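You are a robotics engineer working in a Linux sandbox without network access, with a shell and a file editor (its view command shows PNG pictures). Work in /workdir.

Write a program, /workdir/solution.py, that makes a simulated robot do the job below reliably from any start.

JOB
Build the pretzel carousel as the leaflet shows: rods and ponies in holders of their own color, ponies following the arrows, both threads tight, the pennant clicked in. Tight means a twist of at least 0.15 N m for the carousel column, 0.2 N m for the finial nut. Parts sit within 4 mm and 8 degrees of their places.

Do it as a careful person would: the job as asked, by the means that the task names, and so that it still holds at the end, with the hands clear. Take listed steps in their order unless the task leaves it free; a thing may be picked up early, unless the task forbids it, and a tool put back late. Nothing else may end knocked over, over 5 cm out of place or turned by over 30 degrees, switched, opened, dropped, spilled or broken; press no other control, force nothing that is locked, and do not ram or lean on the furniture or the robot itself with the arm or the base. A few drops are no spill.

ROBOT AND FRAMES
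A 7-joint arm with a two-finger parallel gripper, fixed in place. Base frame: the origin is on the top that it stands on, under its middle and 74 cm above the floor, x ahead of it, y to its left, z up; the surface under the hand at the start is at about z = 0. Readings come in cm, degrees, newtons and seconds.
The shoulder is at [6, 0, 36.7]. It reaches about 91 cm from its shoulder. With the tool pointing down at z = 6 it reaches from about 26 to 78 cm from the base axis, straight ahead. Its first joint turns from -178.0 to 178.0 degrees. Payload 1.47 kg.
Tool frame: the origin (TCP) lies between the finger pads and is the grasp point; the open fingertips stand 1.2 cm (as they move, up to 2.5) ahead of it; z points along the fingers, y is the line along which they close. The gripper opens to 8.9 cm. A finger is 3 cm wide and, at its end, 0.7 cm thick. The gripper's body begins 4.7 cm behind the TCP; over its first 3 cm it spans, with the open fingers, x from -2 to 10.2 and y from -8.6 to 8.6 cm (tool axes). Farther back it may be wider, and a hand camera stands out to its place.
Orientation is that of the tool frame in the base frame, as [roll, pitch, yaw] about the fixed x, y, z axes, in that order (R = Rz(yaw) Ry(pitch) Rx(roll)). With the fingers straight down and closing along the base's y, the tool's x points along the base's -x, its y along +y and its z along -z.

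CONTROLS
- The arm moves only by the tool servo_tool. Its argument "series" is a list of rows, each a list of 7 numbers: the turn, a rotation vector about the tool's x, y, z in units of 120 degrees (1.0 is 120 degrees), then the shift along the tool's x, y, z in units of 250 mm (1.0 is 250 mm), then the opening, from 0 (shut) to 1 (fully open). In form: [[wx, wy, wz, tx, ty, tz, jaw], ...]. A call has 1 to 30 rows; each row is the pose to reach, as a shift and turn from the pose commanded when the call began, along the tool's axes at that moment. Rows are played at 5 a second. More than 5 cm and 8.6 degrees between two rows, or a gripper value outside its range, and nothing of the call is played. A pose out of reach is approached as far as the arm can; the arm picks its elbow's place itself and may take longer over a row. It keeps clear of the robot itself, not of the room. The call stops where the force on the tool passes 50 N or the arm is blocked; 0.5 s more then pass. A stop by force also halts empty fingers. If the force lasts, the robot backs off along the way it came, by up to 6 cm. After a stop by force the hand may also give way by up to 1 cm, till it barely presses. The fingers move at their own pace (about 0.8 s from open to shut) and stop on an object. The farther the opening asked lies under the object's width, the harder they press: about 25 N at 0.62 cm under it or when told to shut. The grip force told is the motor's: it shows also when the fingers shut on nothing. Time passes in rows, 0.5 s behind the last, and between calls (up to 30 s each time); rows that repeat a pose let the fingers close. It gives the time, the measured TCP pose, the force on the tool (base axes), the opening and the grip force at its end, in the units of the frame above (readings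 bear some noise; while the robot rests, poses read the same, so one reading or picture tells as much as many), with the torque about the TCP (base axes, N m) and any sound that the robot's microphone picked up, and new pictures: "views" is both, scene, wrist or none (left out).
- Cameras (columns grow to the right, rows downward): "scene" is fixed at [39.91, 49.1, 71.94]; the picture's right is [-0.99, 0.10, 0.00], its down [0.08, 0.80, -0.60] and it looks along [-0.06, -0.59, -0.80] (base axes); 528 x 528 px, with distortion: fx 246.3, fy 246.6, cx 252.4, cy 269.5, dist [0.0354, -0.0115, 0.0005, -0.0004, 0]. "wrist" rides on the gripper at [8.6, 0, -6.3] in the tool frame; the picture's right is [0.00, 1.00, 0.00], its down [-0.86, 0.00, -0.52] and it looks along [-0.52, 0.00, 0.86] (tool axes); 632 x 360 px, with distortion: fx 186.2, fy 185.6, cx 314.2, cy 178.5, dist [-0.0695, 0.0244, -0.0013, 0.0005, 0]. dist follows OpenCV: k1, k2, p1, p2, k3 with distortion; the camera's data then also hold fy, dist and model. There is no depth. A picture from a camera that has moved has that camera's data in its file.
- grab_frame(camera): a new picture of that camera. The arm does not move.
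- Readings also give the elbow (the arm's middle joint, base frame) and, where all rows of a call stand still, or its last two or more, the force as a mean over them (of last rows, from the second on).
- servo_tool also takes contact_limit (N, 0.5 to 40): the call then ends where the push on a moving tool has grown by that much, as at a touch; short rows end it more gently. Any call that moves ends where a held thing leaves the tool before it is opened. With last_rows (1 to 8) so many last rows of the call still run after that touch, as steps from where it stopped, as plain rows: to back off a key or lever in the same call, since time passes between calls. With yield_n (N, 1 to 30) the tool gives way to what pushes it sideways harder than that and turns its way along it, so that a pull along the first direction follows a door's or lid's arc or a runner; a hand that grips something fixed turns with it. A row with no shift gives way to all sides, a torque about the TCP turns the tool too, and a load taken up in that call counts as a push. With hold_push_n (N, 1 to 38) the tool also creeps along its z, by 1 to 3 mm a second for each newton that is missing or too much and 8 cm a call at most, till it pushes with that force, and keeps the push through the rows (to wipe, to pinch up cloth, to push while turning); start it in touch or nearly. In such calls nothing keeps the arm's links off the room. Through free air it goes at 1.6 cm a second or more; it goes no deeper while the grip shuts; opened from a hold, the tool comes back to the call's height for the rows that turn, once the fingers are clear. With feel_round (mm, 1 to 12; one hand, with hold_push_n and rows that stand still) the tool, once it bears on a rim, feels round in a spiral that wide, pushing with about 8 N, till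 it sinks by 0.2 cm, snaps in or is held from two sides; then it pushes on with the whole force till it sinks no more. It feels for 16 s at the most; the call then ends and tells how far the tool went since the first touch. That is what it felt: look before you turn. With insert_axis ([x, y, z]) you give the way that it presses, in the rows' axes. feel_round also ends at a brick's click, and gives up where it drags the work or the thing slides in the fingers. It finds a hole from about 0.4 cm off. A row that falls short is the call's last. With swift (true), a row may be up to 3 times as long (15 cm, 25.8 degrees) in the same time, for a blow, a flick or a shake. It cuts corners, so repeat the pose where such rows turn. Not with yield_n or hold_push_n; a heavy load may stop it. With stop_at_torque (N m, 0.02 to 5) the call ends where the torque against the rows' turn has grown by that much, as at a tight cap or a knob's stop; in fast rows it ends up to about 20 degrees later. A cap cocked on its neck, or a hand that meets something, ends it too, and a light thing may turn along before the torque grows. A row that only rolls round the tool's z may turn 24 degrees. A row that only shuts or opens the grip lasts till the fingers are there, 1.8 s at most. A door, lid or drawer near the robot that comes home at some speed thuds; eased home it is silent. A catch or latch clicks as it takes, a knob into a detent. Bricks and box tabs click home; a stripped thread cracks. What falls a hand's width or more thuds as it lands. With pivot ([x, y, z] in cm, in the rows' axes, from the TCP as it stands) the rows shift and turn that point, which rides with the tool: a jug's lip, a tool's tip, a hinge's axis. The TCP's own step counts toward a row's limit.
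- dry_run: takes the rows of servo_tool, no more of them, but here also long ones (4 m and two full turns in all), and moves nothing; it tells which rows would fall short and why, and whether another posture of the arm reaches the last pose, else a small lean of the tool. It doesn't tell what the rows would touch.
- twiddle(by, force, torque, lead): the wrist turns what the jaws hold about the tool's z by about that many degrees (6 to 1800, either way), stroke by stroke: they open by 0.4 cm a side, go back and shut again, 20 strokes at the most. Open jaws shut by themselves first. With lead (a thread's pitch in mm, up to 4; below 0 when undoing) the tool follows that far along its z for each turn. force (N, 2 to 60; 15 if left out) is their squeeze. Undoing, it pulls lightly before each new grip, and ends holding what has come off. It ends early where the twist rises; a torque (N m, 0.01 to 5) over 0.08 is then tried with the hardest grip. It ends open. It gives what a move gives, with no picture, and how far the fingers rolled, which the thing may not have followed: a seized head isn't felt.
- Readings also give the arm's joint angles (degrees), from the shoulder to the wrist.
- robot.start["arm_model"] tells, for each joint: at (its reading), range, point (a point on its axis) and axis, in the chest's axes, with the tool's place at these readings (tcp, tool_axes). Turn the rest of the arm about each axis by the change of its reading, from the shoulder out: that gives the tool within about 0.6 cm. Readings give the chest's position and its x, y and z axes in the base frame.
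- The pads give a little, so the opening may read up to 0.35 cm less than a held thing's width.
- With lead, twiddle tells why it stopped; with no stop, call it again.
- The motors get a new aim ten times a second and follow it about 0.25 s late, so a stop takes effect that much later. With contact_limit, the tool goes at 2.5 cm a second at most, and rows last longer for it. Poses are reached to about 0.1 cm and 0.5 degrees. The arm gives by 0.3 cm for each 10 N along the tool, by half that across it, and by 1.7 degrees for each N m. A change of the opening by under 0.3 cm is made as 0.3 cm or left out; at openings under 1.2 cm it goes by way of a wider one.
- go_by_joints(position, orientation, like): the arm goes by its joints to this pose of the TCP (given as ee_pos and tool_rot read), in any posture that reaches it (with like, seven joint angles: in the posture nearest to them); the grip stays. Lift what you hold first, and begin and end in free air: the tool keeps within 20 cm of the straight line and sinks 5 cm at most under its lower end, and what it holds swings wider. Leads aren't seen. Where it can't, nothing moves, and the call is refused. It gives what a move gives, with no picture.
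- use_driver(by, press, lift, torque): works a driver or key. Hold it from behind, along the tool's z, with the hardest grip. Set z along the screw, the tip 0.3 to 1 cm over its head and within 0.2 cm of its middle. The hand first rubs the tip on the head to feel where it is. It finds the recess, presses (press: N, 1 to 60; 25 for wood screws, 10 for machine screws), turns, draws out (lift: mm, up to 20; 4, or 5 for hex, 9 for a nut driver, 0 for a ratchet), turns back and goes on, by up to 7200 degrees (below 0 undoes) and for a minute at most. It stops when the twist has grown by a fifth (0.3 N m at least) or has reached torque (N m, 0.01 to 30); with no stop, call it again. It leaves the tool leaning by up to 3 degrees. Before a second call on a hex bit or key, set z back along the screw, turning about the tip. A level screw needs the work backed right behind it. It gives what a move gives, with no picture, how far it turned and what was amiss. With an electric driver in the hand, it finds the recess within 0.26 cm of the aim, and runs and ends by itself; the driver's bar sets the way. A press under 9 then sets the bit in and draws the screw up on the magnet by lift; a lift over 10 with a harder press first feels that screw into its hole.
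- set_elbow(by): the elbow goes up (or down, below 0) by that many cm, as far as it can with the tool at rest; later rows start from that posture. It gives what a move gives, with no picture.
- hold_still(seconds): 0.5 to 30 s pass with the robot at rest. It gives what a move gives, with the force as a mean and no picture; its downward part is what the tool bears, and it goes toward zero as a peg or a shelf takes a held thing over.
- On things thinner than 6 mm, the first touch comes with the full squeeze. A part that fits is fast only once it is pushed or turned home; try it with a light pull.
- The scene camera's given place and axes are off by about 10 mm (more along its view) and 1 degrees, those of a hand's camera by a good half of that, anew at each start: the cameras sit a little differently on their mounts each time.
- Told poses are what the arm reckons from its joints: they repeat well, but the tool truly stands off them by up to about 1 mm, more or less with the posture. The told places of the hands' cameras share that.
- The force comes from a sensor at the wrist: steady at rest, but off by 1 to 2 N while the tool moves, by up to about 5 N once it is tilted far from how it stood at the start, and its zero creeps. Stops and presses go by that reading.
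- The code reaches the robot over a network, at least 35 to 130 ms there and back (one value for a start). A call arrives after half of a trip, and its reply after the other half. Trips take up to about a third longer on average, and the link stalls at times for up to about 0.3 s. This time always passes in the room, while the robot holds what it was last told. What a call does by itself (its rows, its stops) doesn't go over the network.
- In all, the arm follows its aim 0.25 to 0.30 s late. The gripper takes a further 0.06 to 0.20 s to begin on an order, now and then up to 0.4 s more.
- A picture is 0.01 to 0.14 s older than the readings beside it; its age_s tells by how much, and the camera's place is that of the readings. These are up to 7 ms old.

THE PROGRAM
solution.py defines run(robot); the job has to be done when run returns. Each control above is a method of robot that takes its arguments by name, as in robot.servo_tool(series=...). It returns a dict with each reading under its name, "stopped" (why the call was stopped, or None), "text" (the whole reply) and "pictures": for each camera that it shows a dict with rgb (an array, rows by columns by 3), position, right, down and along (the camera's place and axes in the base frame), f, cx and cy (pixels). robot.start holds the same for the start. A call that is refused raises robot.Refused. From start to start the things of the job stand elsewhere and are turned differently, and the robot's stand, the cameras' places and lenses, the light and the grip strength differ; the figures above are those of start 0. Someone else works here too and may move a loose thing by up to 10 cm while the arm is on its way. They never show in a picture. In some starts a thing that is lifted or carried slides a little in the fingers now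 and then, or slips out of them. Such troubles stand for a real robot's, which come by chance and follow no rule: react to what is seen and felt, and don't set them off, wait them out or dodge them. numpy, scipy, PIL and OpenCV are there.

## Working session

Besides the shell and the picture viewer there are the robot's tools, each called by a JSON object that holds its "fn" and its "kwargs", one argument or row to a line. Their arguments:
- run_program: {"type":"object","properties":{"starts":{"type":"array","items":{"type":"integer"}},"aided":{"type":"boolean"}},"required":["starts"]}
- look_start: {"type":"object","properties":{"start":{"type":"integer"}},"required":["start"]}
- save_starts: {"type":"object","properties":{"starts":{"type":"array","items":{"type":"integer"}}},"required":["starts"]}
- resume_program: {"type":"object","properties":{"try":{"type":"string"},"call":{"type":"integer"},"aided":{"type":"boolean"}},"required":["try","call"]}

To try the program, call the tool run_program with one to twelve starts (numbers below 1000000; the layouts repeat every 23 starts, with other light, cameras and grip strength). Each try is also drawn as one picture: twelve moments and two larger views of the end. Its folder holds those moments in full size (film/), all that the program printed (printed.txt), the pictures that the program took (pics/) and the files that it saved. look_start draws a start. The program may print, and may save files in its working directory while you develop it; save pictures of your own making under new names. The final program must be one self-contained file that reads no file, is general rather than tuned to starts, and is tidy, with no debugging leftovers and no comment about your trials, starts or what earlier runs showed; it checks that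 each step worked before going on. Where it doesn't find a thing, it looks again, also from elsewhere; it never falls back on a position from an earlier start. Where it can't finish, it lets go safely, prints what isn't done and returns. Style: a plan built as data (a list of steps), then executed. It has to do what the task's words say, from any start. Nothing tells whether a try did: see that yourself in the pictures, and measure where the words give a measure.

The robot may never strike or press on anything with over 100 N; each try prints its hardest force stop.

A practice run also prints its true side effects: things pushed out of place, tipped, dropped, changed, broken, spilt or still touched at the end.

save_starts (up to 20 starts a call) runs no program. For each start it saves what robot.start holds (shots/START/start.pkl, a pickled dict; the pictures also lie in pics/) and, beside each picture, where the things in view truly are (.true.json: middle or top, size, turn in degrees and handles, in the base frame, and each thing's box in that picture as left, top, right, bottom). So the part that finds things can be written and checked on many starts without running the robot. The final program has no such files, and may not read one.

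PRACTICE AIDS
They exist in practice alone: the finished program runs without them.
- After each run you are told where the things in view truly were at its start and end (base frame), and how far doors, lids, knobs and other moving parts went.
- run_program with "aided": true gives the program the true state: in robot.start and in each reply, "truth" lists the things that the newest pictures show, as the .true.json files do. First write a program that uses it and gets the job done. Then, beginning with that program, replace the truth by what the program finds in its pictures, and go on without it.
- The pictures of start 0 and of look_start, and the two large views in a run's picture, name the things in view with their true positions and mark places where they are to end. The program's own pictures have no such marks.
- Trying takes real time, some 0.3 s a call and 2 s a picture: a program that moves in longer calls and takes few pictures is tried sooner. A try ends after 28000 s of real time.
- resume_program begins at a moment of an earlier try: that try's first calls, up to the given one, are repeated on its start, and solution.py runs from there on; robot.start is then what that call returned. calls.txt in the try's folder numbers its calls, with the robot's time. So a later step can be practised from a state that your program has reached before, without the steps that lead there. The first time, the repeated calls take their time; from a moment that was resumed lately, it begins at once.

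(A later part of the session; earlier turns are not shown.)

View /workdir/v/a.png

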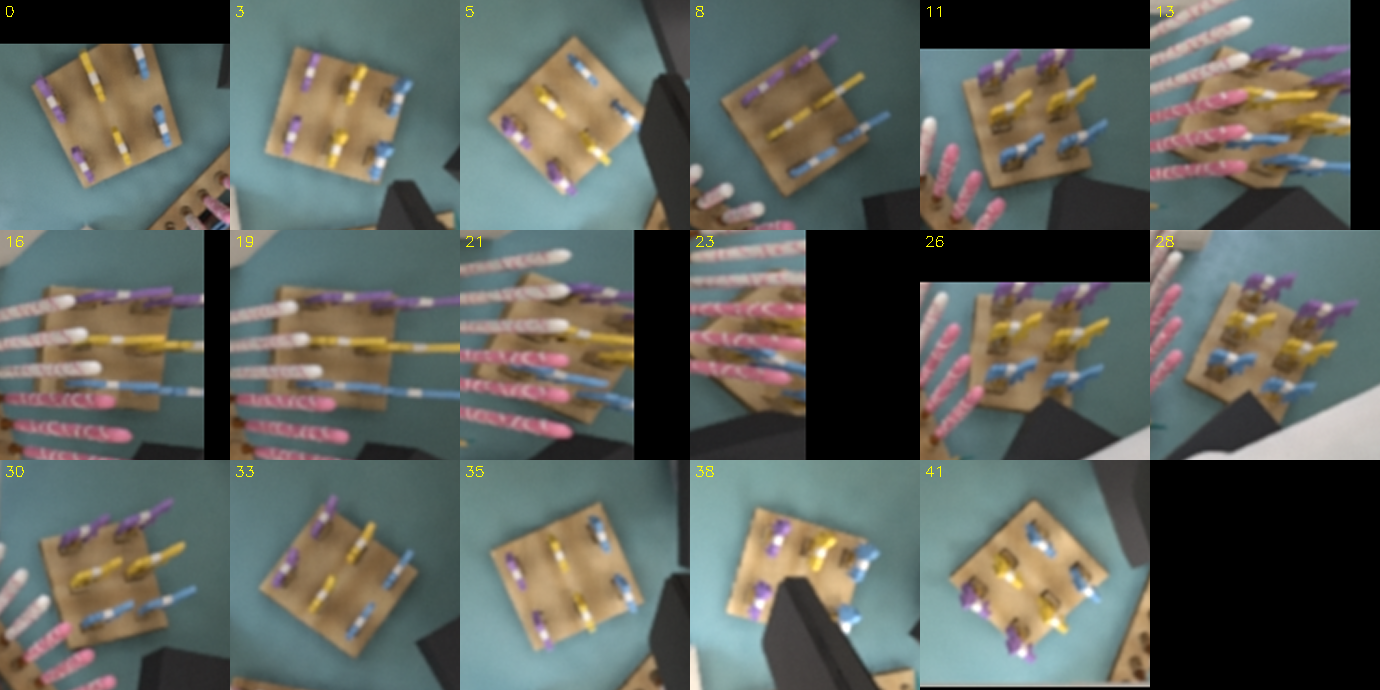

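```bash
cd /workdir && cat src/l_eyes.py && cat runs/060_start1053/printed.txt && cat runs/060_start1053/calls.txt | head -80
```

```text
# ---------------------------------------------------------------- looking and finding

ON_THE_TABLE = (1, 1, 0, 0, 0, 5)
NEARLY_KNOWN = (0.4, 0.4, 0.1, 0, 0, 2)
IN_A_HOLDER = (0.25, 0.25, 0.05, 0.2, 0.2, 1.5)
IN_A_ROUND_HOLDER = (0.25, 0.25, 0.05, 0.2, 0.2, 10)
LEANING = (0.2, 0.2, 0.1, 3, 3, 3)
SPINNING = (0.1, 0.1, 0.05, 0, 0, 4)
ANY_WAY = (0.6, 0.6, 0.6, 15, 15, 15)
SLIDING = (0, 0, 0.3, 0, 0, 0)
SLIDING_AND_ROCKING = (0.02, 0.15, 0.3, 4, 0.5, 0)
SLIDING_AND_ROLLING = (0.15, 0.15, 0.4, 4, 5, 0)

# How a thing may have moved in the fingers, the likeliest first: drop, pitch, roll, the spread of the fit and a handicap.
SLIPS = dict.fromkeys((BASE, GUIDE, CANOPY, NUT), [(drop, 0, 0, SLIDING, 0.1 * bool(drop)) for drop in (0, 0.5, 1, -0.5)])
SLIPS[PONY] = [(drop, pitch, 0, SLIDING_AND_ROCKING, 0.1 * bool(drop or pitch))
               for drop, pitch in itertools.product((0, 0.5, -0.6), (0, 6, 12, 18))]
SLIPS[PONY] += [(drop, pitch, roll, SLIDING_AND_ROLLING, 0.18)
                for roll, drop, pitch in itertools.product((0, 12, -12, 25, -25, 38, -38), (0, 0.6, -0.9), (0, 10))]
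WIDE_SEARCH = (9, 7, 4, 2.5, 1.5)

# Rounds of a search: the sides to look from (none: all over the table), the distance and the lean of the camera,
# how many of the earlier views are kept, how far the search reaches and how convincing its result has to be.
SEARCH_ROUNDS = [((-120, 0, 120), 28, -5, 0, 20, 0.7), ((-60, 60, 180), 21, -15, 3, 30, 0.55),
                 ((), 38, 0, 0, 200, 0.7), ((-135, -45, 45, 135), 22, -15, 0, 15, 0.45)]
PONY_HEAD = [(1.3, 0, 4.9), (1.6, 0, 5.3), (2.0, 0, 5.0), (1.0, 0, 4.8)]
ARROW_BARBS = [(0.2, -0.32, 0), (0.2, 0.32, 0), (0.35, -0.25, 0), (0.35, 0.25, 0)]


class Eyes:
    """Takes pictures with the hand's camera and keeps the scene in step with them."""

    def __init__(self, mover):
        self.mover, self.arm, self.motion, self.scene = mover, mover.arm, mover.motion, mover.scene
        self.mount = np.eye(4)

    def look(self):
        return View(self.arm.picture(), self.mount, hand_blocks(self.arm.width).moved(self.arm.T), bulk(self.arm.guests))

    def views_of(self, target, distance, side=None, lean=-31):
        """A picture of a point from a free place near the wished one, in a list that is empty where there is none."""
        load = bulk(self.arm.guests).moved(inv(self.arm.T))
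        aims = [CAMERA_PLACE + distance * (CAMERA_LOOK + (0, aside, 0)) / math.hypot(1, aside) for aside in (0, 0.9, -0.9)]
        aims = aims[1:] if load.hides(CAMERA_PLACE, np.array(aims[:1]), 0.2)[0] else aims[:1]
        choices = list(itertools.product(range(0, 360, 20), (-60, -45, -31, -15, 0, 15), aims))
        goals = [hand_pose(target, s, t) @ frame(-aim) for s, t, aim in choices]
        options = [(0.5 * strain + abs(t - lean) / 15 + norm(q - self.arm.joints) / 80
                    + (0 if side is None else abs(wrap(s - side)) / 15), goal, q)
                   for (s, t, _), goal, postures in zip(choices, goals, self.motion.postures(goals))
                   for strain, q in postures]
        hiders = STAND + bulk(thing for thing in self.scene.others() if thing.shape is LEAFLET)
        places = ((goal, q) for _, goal, q in sorted(options, key=first)
                  if not hiders.hides(apply(goal, CAMERA_PLACE), target[None])[0])
        return [self.look()] if self.mover.go_to_any(places) else []

    def face(self, thing):
        """A picture of a thing from low down on its outer side, which shows best how it sits."""
        side = heading((thing.T - thing.root().T)[:3, 3])
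        return self.views_of(thing.middle(), 24, side, 15) or [self.look()]

    def survey(self, columns, rows, distance):
        """Pictures that together cover the table."""
        shoulder = self.motion.kin.shoulder * (1, 1, 0)
        spots = [apply(self.scene.table.T, (x, y, 0)) - shoulder for x in columns for y in rows]
        spots = [shoulder + d * np.clip(norm(d), 28, 68) / norm(d) for d in spots]
        views = []
        while spots:
            spots.sort(key=lambda spot: -norm(spot - self.arm.T[:3, 3]))
            views += self.views_of(spots.pop(), distance)
        return views

    def chart(self, views):
        return Chart(self.scene.table, views, STAND + bulk(t for t in self.scene.others() if t.shape is LEAFLET))

    def taken(self, thing):
        return cylinder(11, 0, 8) + bulk(self.scene.others(thing.family()))

    def find(self, thing, chart):
        """Puts a thing where the chart's views show it best; tells how convincing that is, from 0 to 1."""
        results, rest = [], thing.rest
        for score, pose in chart.search(thing, rest, self.taken(thing)):
            fit = Fit(thing.put(pose), self.scene, ON_THE_TABLE)
            adjust([fit], chart.views, WIDE_SEARCH)
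            results.append((score * fit.match, min(score, 1.15 * fit.match), thing.T))
        _, conviction, pose = max(results, key=first)
        thing.put(pose, rest=rest)
        return conviction

    def sees(self, thing, views, spread, least=0.42, focus=None):
        """Fits a thing to the views; tells whether it is there, or gives None where too little of it would show."""
        before, fit = thing.local, Fit(thing, self.scene, spread, focus=focus)
        adjust([fit], views, (6, 4, 2.5, 1.5))
        there, shows = bool(fit.match > least), fit.count >= (40 if thing.shape in CARRIERS else 12)
        if thing.colour:
            there &= bool(agreement(*thing.painted(thing.shape.spots)[0], views, fit.hiders) > 0.2)
        thing.local = shifted(thing.local, (before - thing.local)[2, 3] * UP) if there and shows else before
        return there if shows else None

    def sits(self, thing, views, least=0.55):
        """Whether the views plainly show a thing where it was put; None where too little of it would show."""
        with in_thought([thing]):
            return self.sees(thing, views, LEANING, least)

    def pick_out(self, thing, views, spread):
        """A slim outline may catch on the wrong side of its thing: moves it aside where the fit is clearly better from there."""
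        def outcome(aside):
            thing.local = shifted(before, aside * across)
            return self.conviction(thing, views, spread) - 0.15 * bool(aside)

        before, across = thing.local, views[0].T[:3, 0] @ thing.host.T[:3, :3]
        thing.local = shifted(before, max((0, 0.45, -0.45), key=outcome) * across)

    def track(self, thing, views, focus=None):
        """Keeps a thing's pose in step with the views."""
        thing = thing.root() if thing.fast else thing
        stands = thing.host and thing.rest == "upright"
        spread = (IN_A_ROUND_HOLDER if thing.seat.turns is ROUND else IN_A_HOLDER) if stands else NEARLY_KNOWN
        if stands and thing.shape in SLIM:
            self.pick_out(thing, views, spread)
        if self.sees(thing, views, spread, 0.3 if thing.shape in CARRIERS else 0.42, focus) is False:
            raise Missing(thing)

    def track_in_hand(self, thing, views):
        """Notes how the held thing has slid in the fingers, and how a pony has turned. Slim things show too little
        of that, and so does a thing that is seen end on."""
        start, waist = thing.T, frame((0, 0, 3.3))
        about = frame((start @ waist)[:3, 3], rot("z", heading(self.arm.T[:3, 1]) - 90))
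        results, sight = [(0.35, start)], apply(inv(start @ waist), views[0].eye)
        for drop, pitch, roll, spread, handicap in SLIPS.get(thing.shape, ())[:None if norm(sight[:2]) > 1.5 else 1]:
            turned = start @ waist @ frame(R=rot("y", -pitch) @ rot("x", roll)) @ inv(waist)
            thing.local = inv(self.arm.T) @ shifted(turned, -drop * UP)
            fit = Fit(thing, self.scene, spread, about)
            adjust([fit], views, (4, 2.5, 1.5))
            results.append((fit.match - handicap - (fit.count < 12), thing.T))
            if max(results, key=first)[0] > 0.85 - handicap:
                break
        T = max(results, key=first)[1]
        slid = ((start - T) @ waist)[2, 3]
        thing.local = inv(self.arm.T) @ shifted(T, slid * (abs(slid) < 0.35) * UP)

    def hole_offset(self, seat, views):
        """How far the hole in a seat's guide stands to the side of the seat."""
        if not seat.guide:
            return np.zeros(3)
        self.sees(seat.guide, views, SPINNING)
        return min(apply(seat.guide.T, GUIDE_HOLES) - seat_pose(seat)[:3, 3], key=norm) * (1, 1, 0)

    def conviction(self, thing, views, spread):
        """Fits a thing to the views; tells how well its outline and its colours then agree with them, from 0 to 1."""
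        fit = Fit(thing, self.scene, spread)
        adjust([fit], views, (6, 4, 3, 2, 1.5))
        colours = [agreement(colour, P, views, fit.hiders) for colour, P in thing.painted(thing.shape.body + thing.marks)]
        return fit.match * fit.count / (fit.count + 15) * min(1, 0.3 + np.mean(colours))

    def guesses(self, thing, views, seats, spot, reach):
        """Poses that a thing may have within reach of a spot, each with the spread of its fit and a weight."""
        last, shape, chart = thing.T, thing.shape, self.chart(views)
        for seat in (seat for seat in seats if norm(seat_pose(seat)[:3, 3] - spot) < reach + 10):
            turns = seat.turns if len(seat.turns) < 3 else range(0, 360 // len(shape.turns), 20)
            yield from ((seat_pose(seat, turn), LEANING, 1.1) for turn in turns)
        for rest in shape.rests:
            for _, pose in chart.search(thing.put(last), rest, self.taken(thing), spot, reach):
                yield pose, ON_THE_TABLE, 0.85 if shape in CARRIERS and turn_between(pose, last) > 90 else 1.1
        yield last, ON_THE_TABLE if shape in CARRIERS else ANY_WAY, 1.0
        if shape not in CARRIERS:
            places = chart.places[::2, ::2].reshape(-1, 3)
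            places = places[np.linalg.norm((places - spot)[:, :2], axis=1) < reach]
            places, around = np.concatenate([places + z * UP for z in np.arange(0.5, 18)]), self.scene.others([thing])
            places = places[np.abs((self.scene.table.top + bulk(around)).nearest(places) - 2) < 2.5]
            for pose in tumbled_poses(thing, views, [other for other in around if other.shape not in CARRIERS], places):
                yield pose, ANY_WAY, 1.0

    def likeliest(self, thing, views, seats, spot, reach):
        """The most convincing pose of a thing, with its conviction."""
        with in_thought([thing]):
            return max(((weight * self.conviction(thing.put(pose), views, spread), thing.T)
                        for pose, spread, weight in self.guesses(thing, views, seats, spot, reach)), key=first)

    def locate(self, thing, seats):
        """Looks for a thing that may have moved, going on from the likeliest place so far till it is convincing."""
        seats = self.scene.vacant([seat for seat in (*seats, *thing.berths) if seat], thing)
        if thing.held:
            below, fall = self.scene.obstacles(), (shifted(thing.T, -z * UP) for z in np.arange(0, thing.T[2, 3] + 10, 0.5))
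            thing.put(next((T for T in fall if below.gap(moved_balls(T, thing.shape.balls)) < 0.3), thing.T), rest=thing.rest)
        spot, views, best = thing.middle(), [], (0, None)
        for sides, distance, lean, kept, reach, enough in SEARCH_ROUNDS:
            views = views[:kept]
            for side in heading(spot - self.motion.kin.shoulder) + np.array(sides):
                views += self.views_of(spot, distance + 6 * (thing.shape in CARRIERS), side, lean)
            views += [] if sides else self.survey((-45, -15, 15, 45), (-18, 18), distance)
            found = self.likeliest(thing, views, seats, spot, reach) if len(views) > 1 else (0, None)
            best = max(best, found, key=first)
            if best[0] > enough:
                return thing.lay(best[1], seats)
            if best[0] > 0.3 or (found[0] and not sides):
                spot = apply((best if sides else found)[1], thing.shape.balls[:, :3]).mean(axis=0)
        raise Missing(thing)

    def take_stock(self, kit):
        """Finds every thing of the kit, looking again from other places while one is missing."""
        self.arm.slide(shifted(self.arm.T, max(0, TALLEST + 8 - self.arm.T[2, 3]) * UP))
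        views = []
        for columns, rows, distance in (((-33, 0, 33), (-15, 15), 46), ((-45, -15, 15, 45), (-25, 0, 25), 50)):
            views += self.survey(columns, rows, distance)
            self.scene.table, self.scene.things, missing = Table(views), [], []
            chart = self.chart(views)
            self.find(kit.base, chart)
            self.mount = adjust([Fit(kit.base, self.scene, ON_THE_TABLE)], views, WIDE_SEARCH, self.mount)
            chart = self.chart(views)
            for thing in kit.loose:
                if self.find(thing, chart) < 0.5:
                    missing.append(thing)
                    continue
                self.scene.things += thing.family()
                chart = self.chart(views) if thing is kit.leaflet else chart
            if not missing:
                break
        if set(missing) - {kit.peg_block}:
            raise Trouble("not found: " + ", ".join(map(str, missing)))
        self.scene.explored = True
        return views

    def study(self, kit, views):
        """Looks closely at the holders, so as to settle the camera's mount, all colours and all directions."""
        shoulder, close = self.motion.kin.shoulder, []
        for turn in (0, 40):
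            outward = heading(kit.base.T[:3, 3] - shoulder)
            wishes = [(kit.base, (0, 0, BASE_TOP), 26, outward + s, -10) for s in (-120, -40, 40, 120)]
            wishes += [(kit.tray, (0, 0, 4), 27, yaw_of(kit.tray.T) + s, 10) for s in (-90, 90)]
            wishes += [(kit.rack, (0, 11.8, 4), 20, yaw_of(kit.rack.T) + 90, 0)]
            for thing, point, distance, side, lean in wishes:
                close += self.views_of(apply(thing.T, point), distance, side + turn, lean)
            self.mount = adjust([Fit(thing, self.scene, ON_THE_TABLE) for thing in (kit.base, kit.guide, kit.canopy)],
                                views + close, (4, 2.5, 1.5, 1.5), self.mount)
            adjust([Fit(thing, self.scene, ON_THE_TABLE) for thing in self.scene.things if not thing.host], views + close)
            if close and self.read_colours(kit, views + close) & self.read_directions(kit, close):
                return
        raise Trouble("the colours or directions of the parts can't be made out")

    def read_colours(self, kit, views):
        """Names the colours of parts and holders; tells whether there is a holder for each part."""
        def colour_of(thing, P, colours):
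            hiders = STAND + bulk(self.scene.others([thing]))
            return max(colours, key=lambda colour: agreement(colour, apply(thing.T, P), views, hiders))

        for part, colours in [(rod, ROD_COLOURS) for rod in kit.rods] + [(pony, PONY_COLOURS) for pony in kit.ponies]:
            part.colour = colour_of(part, part.shape.spots[0][1], colours)
        rims = [(apply(T, CUP_RIM), ROD_COLOURS) for T in CUPS] + [(apply(T, SLOT_RIM), PONY_COLOURS) for T in SLOTS]
        kit.base.marks = [(colour_of(kit.base, P, colours), P) for P, colours in rims]
        return sorted(part.colour for part in kit.rods + kit.ponies) == sorted(colour for colour, _ in kit.base.marks)

    def read_directions(self, kit, views):
        """Makes out which way the arrows, the ponies and the pennant point; tells whether all of it was plain."""
        half_turn = flat(0, 0, 180)
        lightness = [tones_at(np.concatenate([apply(kit.base.T @ T @ turn, ARROW_BARBS) for T in ARROWS]), views, STAND)[:, 2]
                     for turn in (np.eye(4), half_turn)]
        margins = [np.mean(lightness[0]) - np.mean(lightness[1])]
        kit.ride = 0 if margins[0] > 0 else 180
        for pony in kit.ponies:
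            hiders = STAND + bulk(self.scene.others([pony]))
            ahead, behind = (agreement(pony.colour, apply(T, PONY_HEAD), views, hiders) for T in (pony.T, pony.T @ half_turn))
            pony.local = pony.local if ahead > behind else pony.local @ half_turn
            margins.append(ahead - behind)
        pennant = kit.pennant
        hiders = STAND + bulk(self.scene.others([pennant, kit.rack]))
        cloth = apply(PENNANT_SAG, pennant.shape.spots[0][1])
        flags = {yaw: agreement("green", apply(seat_pose(pennant.seat, yaw), cloth), views, hiders)
                 for yaw in range(0, 360, 10)}
        yaw = max(flags, key=flags.get)
        pennant.local = pennant.seat.pose @ flat(0, 0, yaw) @ PENNANT_SAG
        return min(np.abs(margins)) > 0.08


given up: Trouble('not found: pony tray')
not done: the whole job
1 1.2 s servo_tool
2 3.0 s go_by_joints
3 3.1 s grab_frame
4 5.0 s go_by_joints
5 5.0 s grab_frame
6 7.8 s go_by_joints
7 7.9 s grab_frame
8 10.1 s go_by_joints
9 10.2 s grab_frame
10 12.8 s go_by_joints
11 12.9 s grab_frame
12 15.4 s go_by_joints
13 15.4 s grab_frame
14 25.4 s go_by_joints
15 25.4 s grab_frame
16 27.2 s go_by_joints
17 27.3 s grab_frame
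18 28.9 s go_by_joints
19 28.9 s grab_frame
20 31.1 s go_by_joints
21 31.2 s grab_frame
22 32.7 s go_by_joints
23 32.8 s grab_frame
24 35.1 s go_by_joints
25 35.2 s grab_frame
26 38.1 s go_by_joints
27 38.2 s grab_frame
28 41.0 s go_by_joints
29 41.1 s grab_frame
30 43.5 s go_by_joints
31 43.6 s grab_frame
32 45.6 s go_by_joints
33 47.6 s go_by_joints
34 47.7 s grab_frame
```

```bash
cd /workdir && cat src/h_search.py src/g_fit.py && cat t_lo.py && ls
```

```text
# ---------------------------------------------------------------- finding things by their colours

CELL = 0.5
BORDER = 70


def colour_spots(things):
    """The things' coloured points that show from above, in groups of one colour (base frame)."""
    spots = collections.defaultdict(list)
    for thing in things:
        cover = bulk(other for other in things if other is not thing)
        for k, (colour, P) in enumerate(thing.painted(thing.shape.spots + thing.marks)):
            shown = ~cover.hides(thing.T[:3, 3] + 500 * UP, P + 0.3 * UP)
            if shown.any() and not (colour == "green" and thing.host):
                spots[colour, thing.name, k].append(P[shown])
    return [(key[0], np.concatenate(P)) for key, P in spots.items()]


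def tones_at(P, views, hiders):
    """The tones of those points that the views show."""
    seen = []
    for view in views:
        uv = view.project(P)
        seen.append(sample(view.tone, uv[view.inside(uv) & ~(hiders + view.hand).hides(view.eye, P, 0.1)]))
    return np.concatenate(seen)


def agreement(colour, P, views, hiders):
    """Mean likeness of points to a colour; the less the views show of them, the nearer to a half."""
    likeness = likenesses(tones_at(P, views, hiders))[colour]
    return (likeness.sum() + 0.25) / (len(likeness) + 0.5)


def clear_of(hiders, view):
    """A picture that is 1 where the view shows neither the hand nor the hiders."""
    rows, columns = view.rgb.shape[:2]
    rays = view.rays(grid(np.arange(2, columns, 4), np.arange(2, rows, 4))[..., :2])
    ends = view.eye + rays * (view.eye[2] / np.maximum(-rays[:, 2:], 0.2))
    hidden = (view.hand + hiders).hides(view.eye, ends, 0.4).reshape(-1, len(range(2, rows, 4))).T
    return cv2.resize(1 - hidden.astype(np.float32), (columns, rows))


def tumbled_poses(thing, views, others, places):
    """Poses, any way up and at any of the places, that bring the thing's coloured points onto their colours.
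    Other things may hide it, and those of its own colour must not be taken for it."""
    alike, rng = bulk(other for other in others if other.colour == thing.colour), np.random.default_rng(0)
    masks = [(clear_of(alike, view), 0.25 * (1 - clear_of(STAND + bulk(others), view))) for view in views]
    middle = np.concatenate([P for _, P in thing.shape.body]).mean(axis=0)
    groups = [(P - middle, [np.maximum(shown * view.likeness(colour), doubt) for view, (shown, doubt) in zip(views, masks)])
              for (colour, _), (_, P) in zip(thing.painted(thing.shape.body), thing.shape.body)]

    def agreeing(P, pictures):
        pixels = (view.project(P) for view in views)
        seen = [np.where(view.inside(uv), sample(picture, uv), 0.25).mean(axis=-1)
                for view, picture, uv in zip(views, pictures, pixels)]
        return np.log(0.1 + np.array(seen)).mean(axis=0)

    def score(p, turns):
        spread = [p[:, None] + P @ turns.as_matrix().transpose(0, 2, 1) for P, _ in groups]
        return sum(len(P[0]) * (agreeing(P, pictures) + np.minimum(0, P[..., 2].min(axis=1)))
                   for P, (_, pictures) in zip(spread, groups))

    seeds = places[np.argsort(-agreeing(places[:, None], groups[0][1]))[:60]]
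    p, turns = rng.choice(seeds, 12000) + rng.normal(0, 0.7, (12000, 3)), Rotation.from_quat(rng.normal(size=(12000, 4)))
    best = np.argsort(-score(p, turns))[:120]
    for scale in (0.5, 0.35, 0.25, 0.15, 0.1):
        best = np.repeat(best, 30)
        jolt = rng.normal(0, scale, (len(best), 6)) * (np.arange(len(best)) % 30 > 0)[:, None]
        p, turns = p[best] + jolt[:, :3], Rotation.from_rotvec(0.5 * jolt[:, 3:]) * turns[best]
        scores = score(p, turns)
        best = np.arange(0, len(p), 30) + scores.reshape(-1, 30).argmax(axis=1)
    poses, body = [], np.concatenate([P for _, P in thing.shape.body])
    for k in best[np.argsort(-scores[best])]:
        T = frame(p[k], turns[int(k)].as_matrix()) @ frame(-middle)
        if all(np.abs(apply(T, body) - apply(other, body)).max() > 1 for other in poses):
            poses.append(T)
    return poses[:10]


class Chart:
    """What several views show over the table, as layers of colour at any height."""

    def __init__(self, table, views, hiders):
        self.table, self.views = table, views
        self.places = apply(table.T, grid(*(np.arange(-h, h, CELL) for h in table.half)))
        self.layers = {("inside", 0): np.pad(np.ones(self.places.shape[:2], np.float32), BORDER)}
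        self.clear = [clear_of(hiders, view) for view in views]

    def layer(self, colour, z):
        if (colour, z) not in self.layers:
            total, weight = 0.02, 0.1
            for view, clear in zip(self.views, self.clear):
                uv = view.project(self.places + z * UP)
                shown = view.inside(uv) * sample(clear, uv)
                total, weight = total + shown * sample(view.likeness(colour), uv), weight + shown
            self.layers[colour, z] = np.pad((total / weight).astype(np.float32), BORDER, constant_values=0.2)
        return self.layers[colour, z]

    def scores(self, spots, yaw):
        """How well the spots, turned by yaw, fit with their origin at each place on the table."""
        rows, columns = self.places.shape[:2]
        score = 1.0
        for colour, P, floor in spots:
            total = np.zeros((rows, columns), np.float32)
            for (i, j, _), z in zip(np.round(P @ rot("z", yaw).T / CELL).astype(int) + BORDER, np.round(P[:, 2] * 2) / 2):
                total += self.layer(colour, z)[i:i + rows, j:j + columns]
            score = score * (floor + (1.03 - floor) * total / len(P))
        return score ** (1 / len(spots))

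    def search(self, thing, rest, taken, near=(0, 0, 0), reach=np.inf):
        """The best (score, pose) for a thing that lies that way off the taken blocks, and any rival turned about."""
        before, thing.local = thing.local, thing.shape.rests[rest].pose
        spots, blocks = [(colour, P, 0.03) for colour, P in colour_spots(thing.family())], thing.blocks()
        thing.local = before
        around = grid(np.arange(-23, 23, 0.4), np.arange(-23, 23, 0.4)).reshape(-1, 3)
        around = around[np.abs(np.minimum(blocks.nearest(around + 0.4 * UP), blocks.nearest(around + 1.2 * UP)) - 1.2) < 0.2]
        spots.append(("table", around[np.argsort(np.arctan2(around[:, 1], around[:, 0]))][::max(1, len(around) // 28)], 0.28))
        allowed = taken.nearest(self.places.reshape(-1, 3) + 0.8 * UP).reshape(self.places.shape[:2]) > 0.3
        allowed &= np.linalg.norm((self.places - near)[..., :2], axis=-1) < reach
        period = 360 if rest != "upright" or thing.marks or thing.guests else 360 / len(thing.shape.turns)
        count = math.ceil(math.radians(period) * max(np.abs(P[:, :2]).max() for _, P, _ in spots) / 0.8)
        found = []
        for yaw in np.arange(count) * period / count:
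            score = self.scores(spots, yaw) * allowed
            k = np.unravel_index(np.argmax(score), score.shape)
            found.append((score[k], flat(*self.places[k][:2], yaw_of(self.table.T) + yaw) @ thing.shape.rests[rest].pose))
        found.sort(key=first, reverse=True)
        rivals = [result for result in found if result[0] > 0.75 * found[0][0] and turn_between(result[1], found[0][1]) > 100]
        return found[:1] + rivals[:1]


# ---------------------------------------------------------------- things and where they sit

# A place for a thing: 'turns' are the yaws that fit as well, 'lift' is how far above it the thing is free,
# 'depth' how far it goes in below the last rim that could hold it up, 'spins' whether the hand turns round there,
# 'guide' a loose plate that it passes on the way in.
Seat = collections.namedtuple("Seat", "host pose turns lift depth spins rest guide",
                              defaults=(ROUND, 1.0, 1.2, False, "upright", None))


class Thing:
    """Something on the table. Its pose is kept relative to its host, so it follows whatever it stands in.
    It is 'fast' once it is screwed or clicked to its host."""

    def __init__(self, name, shape, colour=None, berths=()):
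        self.name, self.shape, self.colour, self.berths = name, shape, colour, berths
        self.host, self.local, self.seat, self.guests, self.marks = None, np.eye(4), None, [], []
        self.rest, self.fast = next(iter(shape.rests)), False

    def __str__(self):
        return f"{self.colour} {self.name}" if self.colour else self.name

    @property
    def T(self):
        return self.host.T @ self.local if self.host else self.local

    @property
    def held(self):
        return self.host.held if isinstance(self.host, Thing) else self.host is not None

    def put(self, local, host=None, rest="upright", seat=None):
        if self.host:
            self.host.guests.remove(self)
        if host:
            host.guests.append(self)
        self.host, self.local, self.rest, self.seat = host, local, rest, seat
        return self

    def settle(self, seat, turn=0.0):
        return self.put(seat.pose @ flat(0, 0, turn), seat.host, seat.rest, seat)

    def lay(self, T, seats=()):
        """Takes a pose in which the thing was seen: in one of the seats, or else loose and named by its nearest rest."""
        for seat in seats:
            D = inv(seat_pose(seat)) @ T
            if norm(D[:2, 3]) < 0.45 and -1 < D[2, 3] < 0.45 and D[2, 2] > math.cos(math.radians(10)):
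                aligned = seat.turns is ROUND or any(abs(wrap(yaw_of(D) - turn)) < 6 for turn in seat.turns)
                return self.put(inv(seat.host.T) @ T, seat.host, seat.rest, seat if aligned else seat._replace())
        spun = [T @ flat(0, 0, turn) for turn in (range(360) if self.shape.turns is ROUND else (0,))]
        rests = self.shape.rests
        name, T = max(itertools.product(rests, spun), key=lambda way: rests[way[0]].pose[2, :3] @ way[1][2, :3])
        on_top, lift = T[2, 3] > rests[name].pose[2, 3] + 0.3, OUT_OF_GUIDE if self.shape is ROD and T[2, 2] > 0.85 else 3.0
        return self.put(T, None, name, Seat(None, T, lift=lift) if on_top else None)

    def grips(self):
        """The grips for the way it lies; none where it lies askew."""
        pose, grips = self.shape.rests[self.rest]
        return grips if pose[2, :3] @ self.T[2, :3] > math.cos(math.radians(10)) else []

    def painted(self, spots):
        """Coloured spots of its shape as (colour, points in the base frame)."""
        return [(self.colour if colour == "own" else colour, apply(self.T, P)) for colour, P in spots]

    def middle(self):
        return apply(self.T, self.shape.balls[:, :3]).mean(axis=0)

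    def root(self):
        return self.host.root() if isinstance(self.host, Thing) else self

    def family(self):
        return [self] + [member for guest in self.guests for member in guest.family()]

    def blocks(self):
        return self.shape.blocks.moved(self.T)


def bulk(things):
    return sum((thing.blocks() for thing in things), Blocks())


@contextlib.contextmanager
def in_thought(things):
    """Lets things be moved in the scene, and puts them back afterwards."""
    before = [(thing.local, thing.host, thing.rest, thing.seat) for thing in things]
    try:
        yield
    finally:
        for thing, state in zip(things, before):
            thing.put(*state)


def seat_pose(seat, turn=0.0):
    return (seat.host.T if seat.host else np.eye(4)) @ seat.pose @ flat(0, 0, turn)


class Scene:
    """The table and the things on it, as last seen."""

    def __init__(self):
        self.table, self.things, self.explored = None, [], False

    def others(self, things=()):
        return [thing for thing in self.things if thing not in things and not thing.held]

    def vacant(self, seats, thing):
        """Those of the seats that are free for a thing."""
        return [seat for seat in seats if not any(norm((other.T - seat_pose(seat))[:3, 3]) < 1
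                                                  for other in self.others([thing, seat.host]))]

    def roomy(self, thing):
        """Whether a thing lies well away from all else."""
        return (self.table.room + bulk(self.others(thing.family()))).gap(moved_balls(thing.T, thing.shape.balls)) > 5

    def obstacles(self, without=()):
        return self.table.room + self.table.top + (bulk(self.others(without)) if self.explored else self.table.unexplored)

    def spots(self, thing, shoulder, rest="upright", apart=8):
        """Seats on the bare table: first those that are roomy, well off its edges and at a handy distance from the arm."""
        P = apply(self.table.T, grid(*(np.arange(-h, h, 2.0) for h in self.table.half)).reshape(-1, 3))
        balls = moved_balls(thing.shape.rests[rest].pose, thing.shape.balls)
        middle = (balls.min(axis=0) + balls.max(axis=0))[:2] / 2
        size = (np.linalg.norm(balls[:, :2] - middle, axis=1) + balls[:, 3]).max()
        blocks = self.table.room + bulk(self.others(thing.family()))
        foot, waist, head = (blocks.nearest(P + z * UP) for z in (1, 8, 20))
        foot, verge = np.minimum(foot, waist) - size, self.table.inset(P) - size
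        cost = (((np.linalg.norm((P - shoulder)[:, :2], axis=1) - 44) / 12) ** 2 + 4 * np.maximum(0, 1 - head / 26)
                + 1.5 * np.maximum(0, 1 - foot / 8) + 4 * np.maximum(0, 1 - verge / 22)
                + np.linalg.norm(P - thing.T[:3, 3], axis=1) / 50)
        cost[(foot < 1.5) | (verge < 3)] = np.inf
        while np.isfinite(cost.min()):
            p = P[np.argmin(cost)]
            cost[np.linalg.norm(P - p, axis=1) < apart] = np.inf
            if rest == "upright":
                yield Seat(None, flat(*p[:2], yaw_of(thing.T)))
                continue
            for yaw in heading(p - shoulder) + np.array([70, -70]):
                yield Seat(None, flat(*p[:2], yaw) @ flat(*-middle) @ thing.shape.rests[rest].pose, (0,), rest=rest)


# ---------------------------------------------------------------- fitting outlines to pictures

def seen_outline(things, view, hiders):
    """Points on the things' outlines that the view should show, their pixels and the outline's normals there."""
    rows = []
    for thing in things:
        for solid in thing.shape.solids:
            W = thing.T @ solid.T
            r = solid.outline(apply(inv(W), view.eye))
            rows.append(np.c_[apply(W, r[:, :3]), r[:, 3:6] @ W[:3, :3].T, r[:, 6:] @ W[:3, :3].T])
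    rows = np.concatenate(rows)
    rows = rows[view.inside(view.project(rows[:, :3]), 5)]
    for blocks, grow in ((bulk(things), -0.06), (hiders, 0.1), (view.gripper if things[0].held else view.hand, 0.15)):
        rows = rows[~blocks.hides(view.eye, rows[:, :3], grow)]
    P, along = rows[:, :3], rows[:, 3:6] / np.linalg.norm(rows[:, 3:6], axis=1, keepdims=True)
    uv = view.project(P)
    tangent = view.project(P + 0.01 * along) - uv
    normal = tangent[:, ::-1] * (-1, 1) / (np.linalg.norm(tangent, axis=1, keepdims=True) + 1e-12)
    outward = ((view.project(P + 0.01 * rows[:, 6:]) - uv) * normal).sum(axis=1, keepdims=True)
    return P, uv, normal * np.sign(outward)


def edge_offsets(view, uv, normal, radius):
    """Pixels along each normal to the nearest clear edge, or nan. A wide search heeds only where the table begins."""
    steps = np.arange(-radius - 1, radius + 1.01, 0.25)
    line = sample(view.likeness("table") if radius > 6 else view.smooth, uv[:, None] + normal[:, None] * steps[:, None])
    change, steps = line[:, 8:] - line[:, :-8], steps[4:-4]
    contrast = 50 * change if radius > 6 else np.linalg.norm(change, axis=2)
    peaks = np.zeros(contrast.shape, bool)
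    peaks[:, 2:-2] = (contrast[:, 2:-2] >= contrast[:, 1:-3]) & (contrast[:, 2:-2] > contrast[:, 3:-1])
    k = np.clip(np.argmax(peaks * contrast * np.exp(-0.5 * (steps / radius) ** 2), axis=1), 2, len(steps) - 3)
    i = np.arange(len(k))
    a, b, c = contrast[i, k - 2], contrast[i, k], contrast[i, k + 2]
    offset = steps[k] + 0.5 * np.clip(0.5 * (a - c) / np.minimum(a - 2 * b + c, -1e-6), -1, 1)
    return np.where(peaks[i, k] & (b > 14), offset, np.nan)


class Fit:
    """A thing whose pose is to be fitted: 'spread' tells how far it may be off along and about the axes of the frame
    'about', and 'focus' is a point near which the outline counts most."""

    def __init__(self, thing, scene, spread, about=None, focus=None):
        self.thing, self.spread, self.focus = thing, np.maximum(spread, 1e-4), focus
        self.members = [member for member in thing.family() if norm((member.T - thing.T)[:2, 3]) < 0.5]
        self.hiders = STAND + bulk(scene.others(self.members))
        self.about, self.before = frame(thing.T[:3, 3]) if about is None else about, thing.T
        self.count, self.match = 0, 0.0

    def weights(self, P):
        return np.ones(len(P)) if self.focus is None else 0.3 + 3 * np.exp(-((P - self.focus) ** 2).sum(axis=1) / 12)

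    def set(self, x):
        T = self.about @ twist(x) @ inv(self.about) @ self.before
        self.thing.local = inv(self.thing.host.T) @ T if self.thing.host else T


def slopes(T, P, pull):
    """Change of the pixel offsets with a shift (cm) and a turn (degrees) in the frame T."""
    pull = pull @ T[:3, :3]
    return np.c_[pull, np.cross(apply(inv(T), P), pull) * math.pi / 180]


def adjust(fits, views, radii=(5, 3, 2, 1.5), mount=None):
    """Moves the things till their outlines lie on the pictures' edges; with 'mount' also the camera on its bracket."""
    spread = np.concatenate([fit.spread for fit in fits] + [np.full(6, 1e-4 if mount is None else 0.7)])
    x = np.zeros(len(spread))
    for radius in radii:
        A, b, heed, owner = [], [], [], []
        for (k, fit), view in itertools.product(enumerate(fits), views):
            P, uv, normal = seen_outline(fit.members, view, fit.hiders)
            pull = np.stack([((view.project(P + 0.01 * e) - uv) * normal).sum(axis=1) * 100 for e in np.eye(3)], axis=1)
            J = np.zeros((len(P), len(x)))
            J[:, 6 * k:6 * k + 6], J[:, -6:] = slopes(fit.about @ twist(x[6 * k:6 * k + 6]), P, pull), -slopes(view.T, P, pull)
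            A.append(J)
            b.append(edge_offsets(view, uv, normal, radius))
            heed.append(fit.weights(P))
            owner.append(np.full(len(P), k))
        A, b, heed, owner = map(np.concatenate, (A, b, heed, owner))
        found, b, step = np.isfinite(b), np.nan_to_num(b), np.zeros(len(x))
        for scale in np.maximum(0.35, 0.6 * radius * 0.7 ** np.arange(10)):
            weight = 2 * heed * found / (1 + ((b - A @ step) / scale / 1.5) ** 2) ** 2
            step = np.linalg.solve((A.T * weight) @ A + np.diag(spread ** -2), (A.T * weight) @ b - x / spread ** 2)
        close = found & (np.abs(b - A @ step) < 0.8)
        x += step
        for k, fit in enumerate(fits):
            fit.set(x[6 * k:6 * k + 6])
            fit.count = int((owner == k).sum())
            fit.match = close[owner == k].sum() / max(fit.count, 1)
        for view in views if mount is not None else ():
            view.T = view.told @ mount @ twist(x[-6:])
    return None if mount is None else mount @ twist(x[-6:])


# rebuilds the scene at the look-over of finished tries from their pictures -> lo/<try>.pkl
import sys,glob,json,os,pickle
import numpy as np
from PIL import Image
import devrun
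from lib import *
os.makedirs('lo',exist_ok=True)
def pics(d):
    fs=sorted(glob.glob(d+'/pics/*_wrist.json'),key=lambda f:int(f.split('/')[-1].split('_')[0]))
    ps=[json.load(open(f)) for f in fs]; A=np.array([np.array(p['position'])+28*np.array(p['along']) for p in ps])
    for n in (4,3):
      for i in range(40,len(fs)-n):
        if np.ptp(A[i:i+n],axis=0).max()<1.5 and abs(A[i:i+n,2].mean()-6)<0.6:
            for k in range(i,i+n): ps[k]['rgb']=np.array(Image.open(fs[k][:-4]+'png').convert('RGB'))
            return ps[i:i+n],A[i:i+n].mean(0)
    return None,None
def view(p):
    v=View(p); C=frame(CAMERA_PLACE,np.array([[0,1,0],np.cross(CAMERA_LOOK,[0,1,0]),CAMERA_LOOK]).T)
    v.gripper=v.hand=hand_blocks(6.4).moved(v.T@inv(C)); return v
if __name__=='__main__':
  for d in sys.argv[1:]:
    ps,B=pics(d)
    if not ps: print(d,'none'); continue
    views=[view(p) for p in ps]; kit=Kit(); sc=Scene(); b=kit.base
    for t,z in((kit.column,2.6),(kit.guide,10.4)): t.put(flat(0,0,0,z),b)
    for t,T in zip(kit.rods+kit.ponies,CUPS+SLOTS): t.settle(Seat(b,T))
    sc.things=b.family(); res=[]
    for yaw in range(0,60,6):
        for v in views: v.T=v.told
        b.put(flat(*B[:2],yaw)); f=Fit(b,sc,ON_THE_TABLE); m=adjust([f],views,(9,7,5,3,2,1.5,1.5),np.eye(4)); res.append((f.match,b.T,m))
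    _,T,mount=max(res,key=first)
    for v in views: v.T=v.told@mount
    b.put(T); f=Fit(b,sc,ON_THE_TABLE); mount=adjust([f],views,(3,2,1.5,1.5),mount)
    e=Eyes.__new__(Eyes); e.scene=sc; e.read_colours(kit,views)
    sc_=[]
    for ride in (0,180):
        for t in kit.ponies: t.settle(t.seat,ride)
        sc_.append(sum(agreement(t.colour,apply(t.T,PONY_HEAD),views,bulk(sc.others([t]))) for t in kit.ponies))
    for t in kit.ponies: t.settle(t.seat._replace(turns=(180*int(np.argmax(sc_)),)),180*int(np.argmax(sc_)))
    devrun.save((kit,sc,ps,mount),'lo/%s.pkl'%d.split('/')[-1]); print(d,len(ps),'base %.2f'%f.match,np.round(sc_,1),flush=True)
__pycache__
c1.py
c2.py
cal007.pkl
ctx.py
dev.py
devrun.py
drift.pkl
dv.py
e0.txt
e1.py
e1.txt
ed.py
ep.py
ep2.sh
fake.py
geo.py
hand.pkl
hand2.pkl
hand3.pkl
held032.pkl
lg.py
lib.py
lib_old.py
lo
m2.py
m3.py
m4.py
m5.py
m6.py
m7.py
m8.py
m9.py
meas.py
mk.sh
mont.py
mounts024.pkl
ov.py
pics
poke.pkl
probe_marker.py
ref.pkl
runs
shots
sol_dev.py
sol_drop.py
sol_peek.py
solution.py
sq.sh
src
src_038
src_041
src_042
src_044
src_046
src_049
src_051
src_052
src_060
start0
t_arm.py
t_cal.py
t_clear.py
t_col.py
t_drift.py
t_edge.py
t_end.py
t_find.py
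t_flat.py
t_g.py
t_gap.py
t_gr.py
t_hand.py
t_hand2.py
t_hand3.py
t_held.py
t_ik.py
t_ins.py
t_job.py
t_lo.py
t_lo2.py
t_lo3.py
t_lo4.py
t_lo5.py
t_loc.py
t_loc0.py
t_loc2.py
t_los.py
t_map.py
t_miss.py
t_moved.py
t_nog.py
t_ov.py
t_pen.py
t_perch.py
t_plan.py
t_pn.py
t_pn2.py
t_poke.py
t_pw.py
t_rack.py
t_ref.py
t_ref2.py
t_route.py
t_scene.py
t_see.py
t_self.py
t_self2.py
t_slide.py
t_spot.py
t_stock.py
t_survey.py
t_tray.py
t_unused.py
t_way.py
t_weak.py
t_why.py
t_wr.py
t_x.py
t_y.py
tray.pkl
v
x_grip.py
xl.py
```

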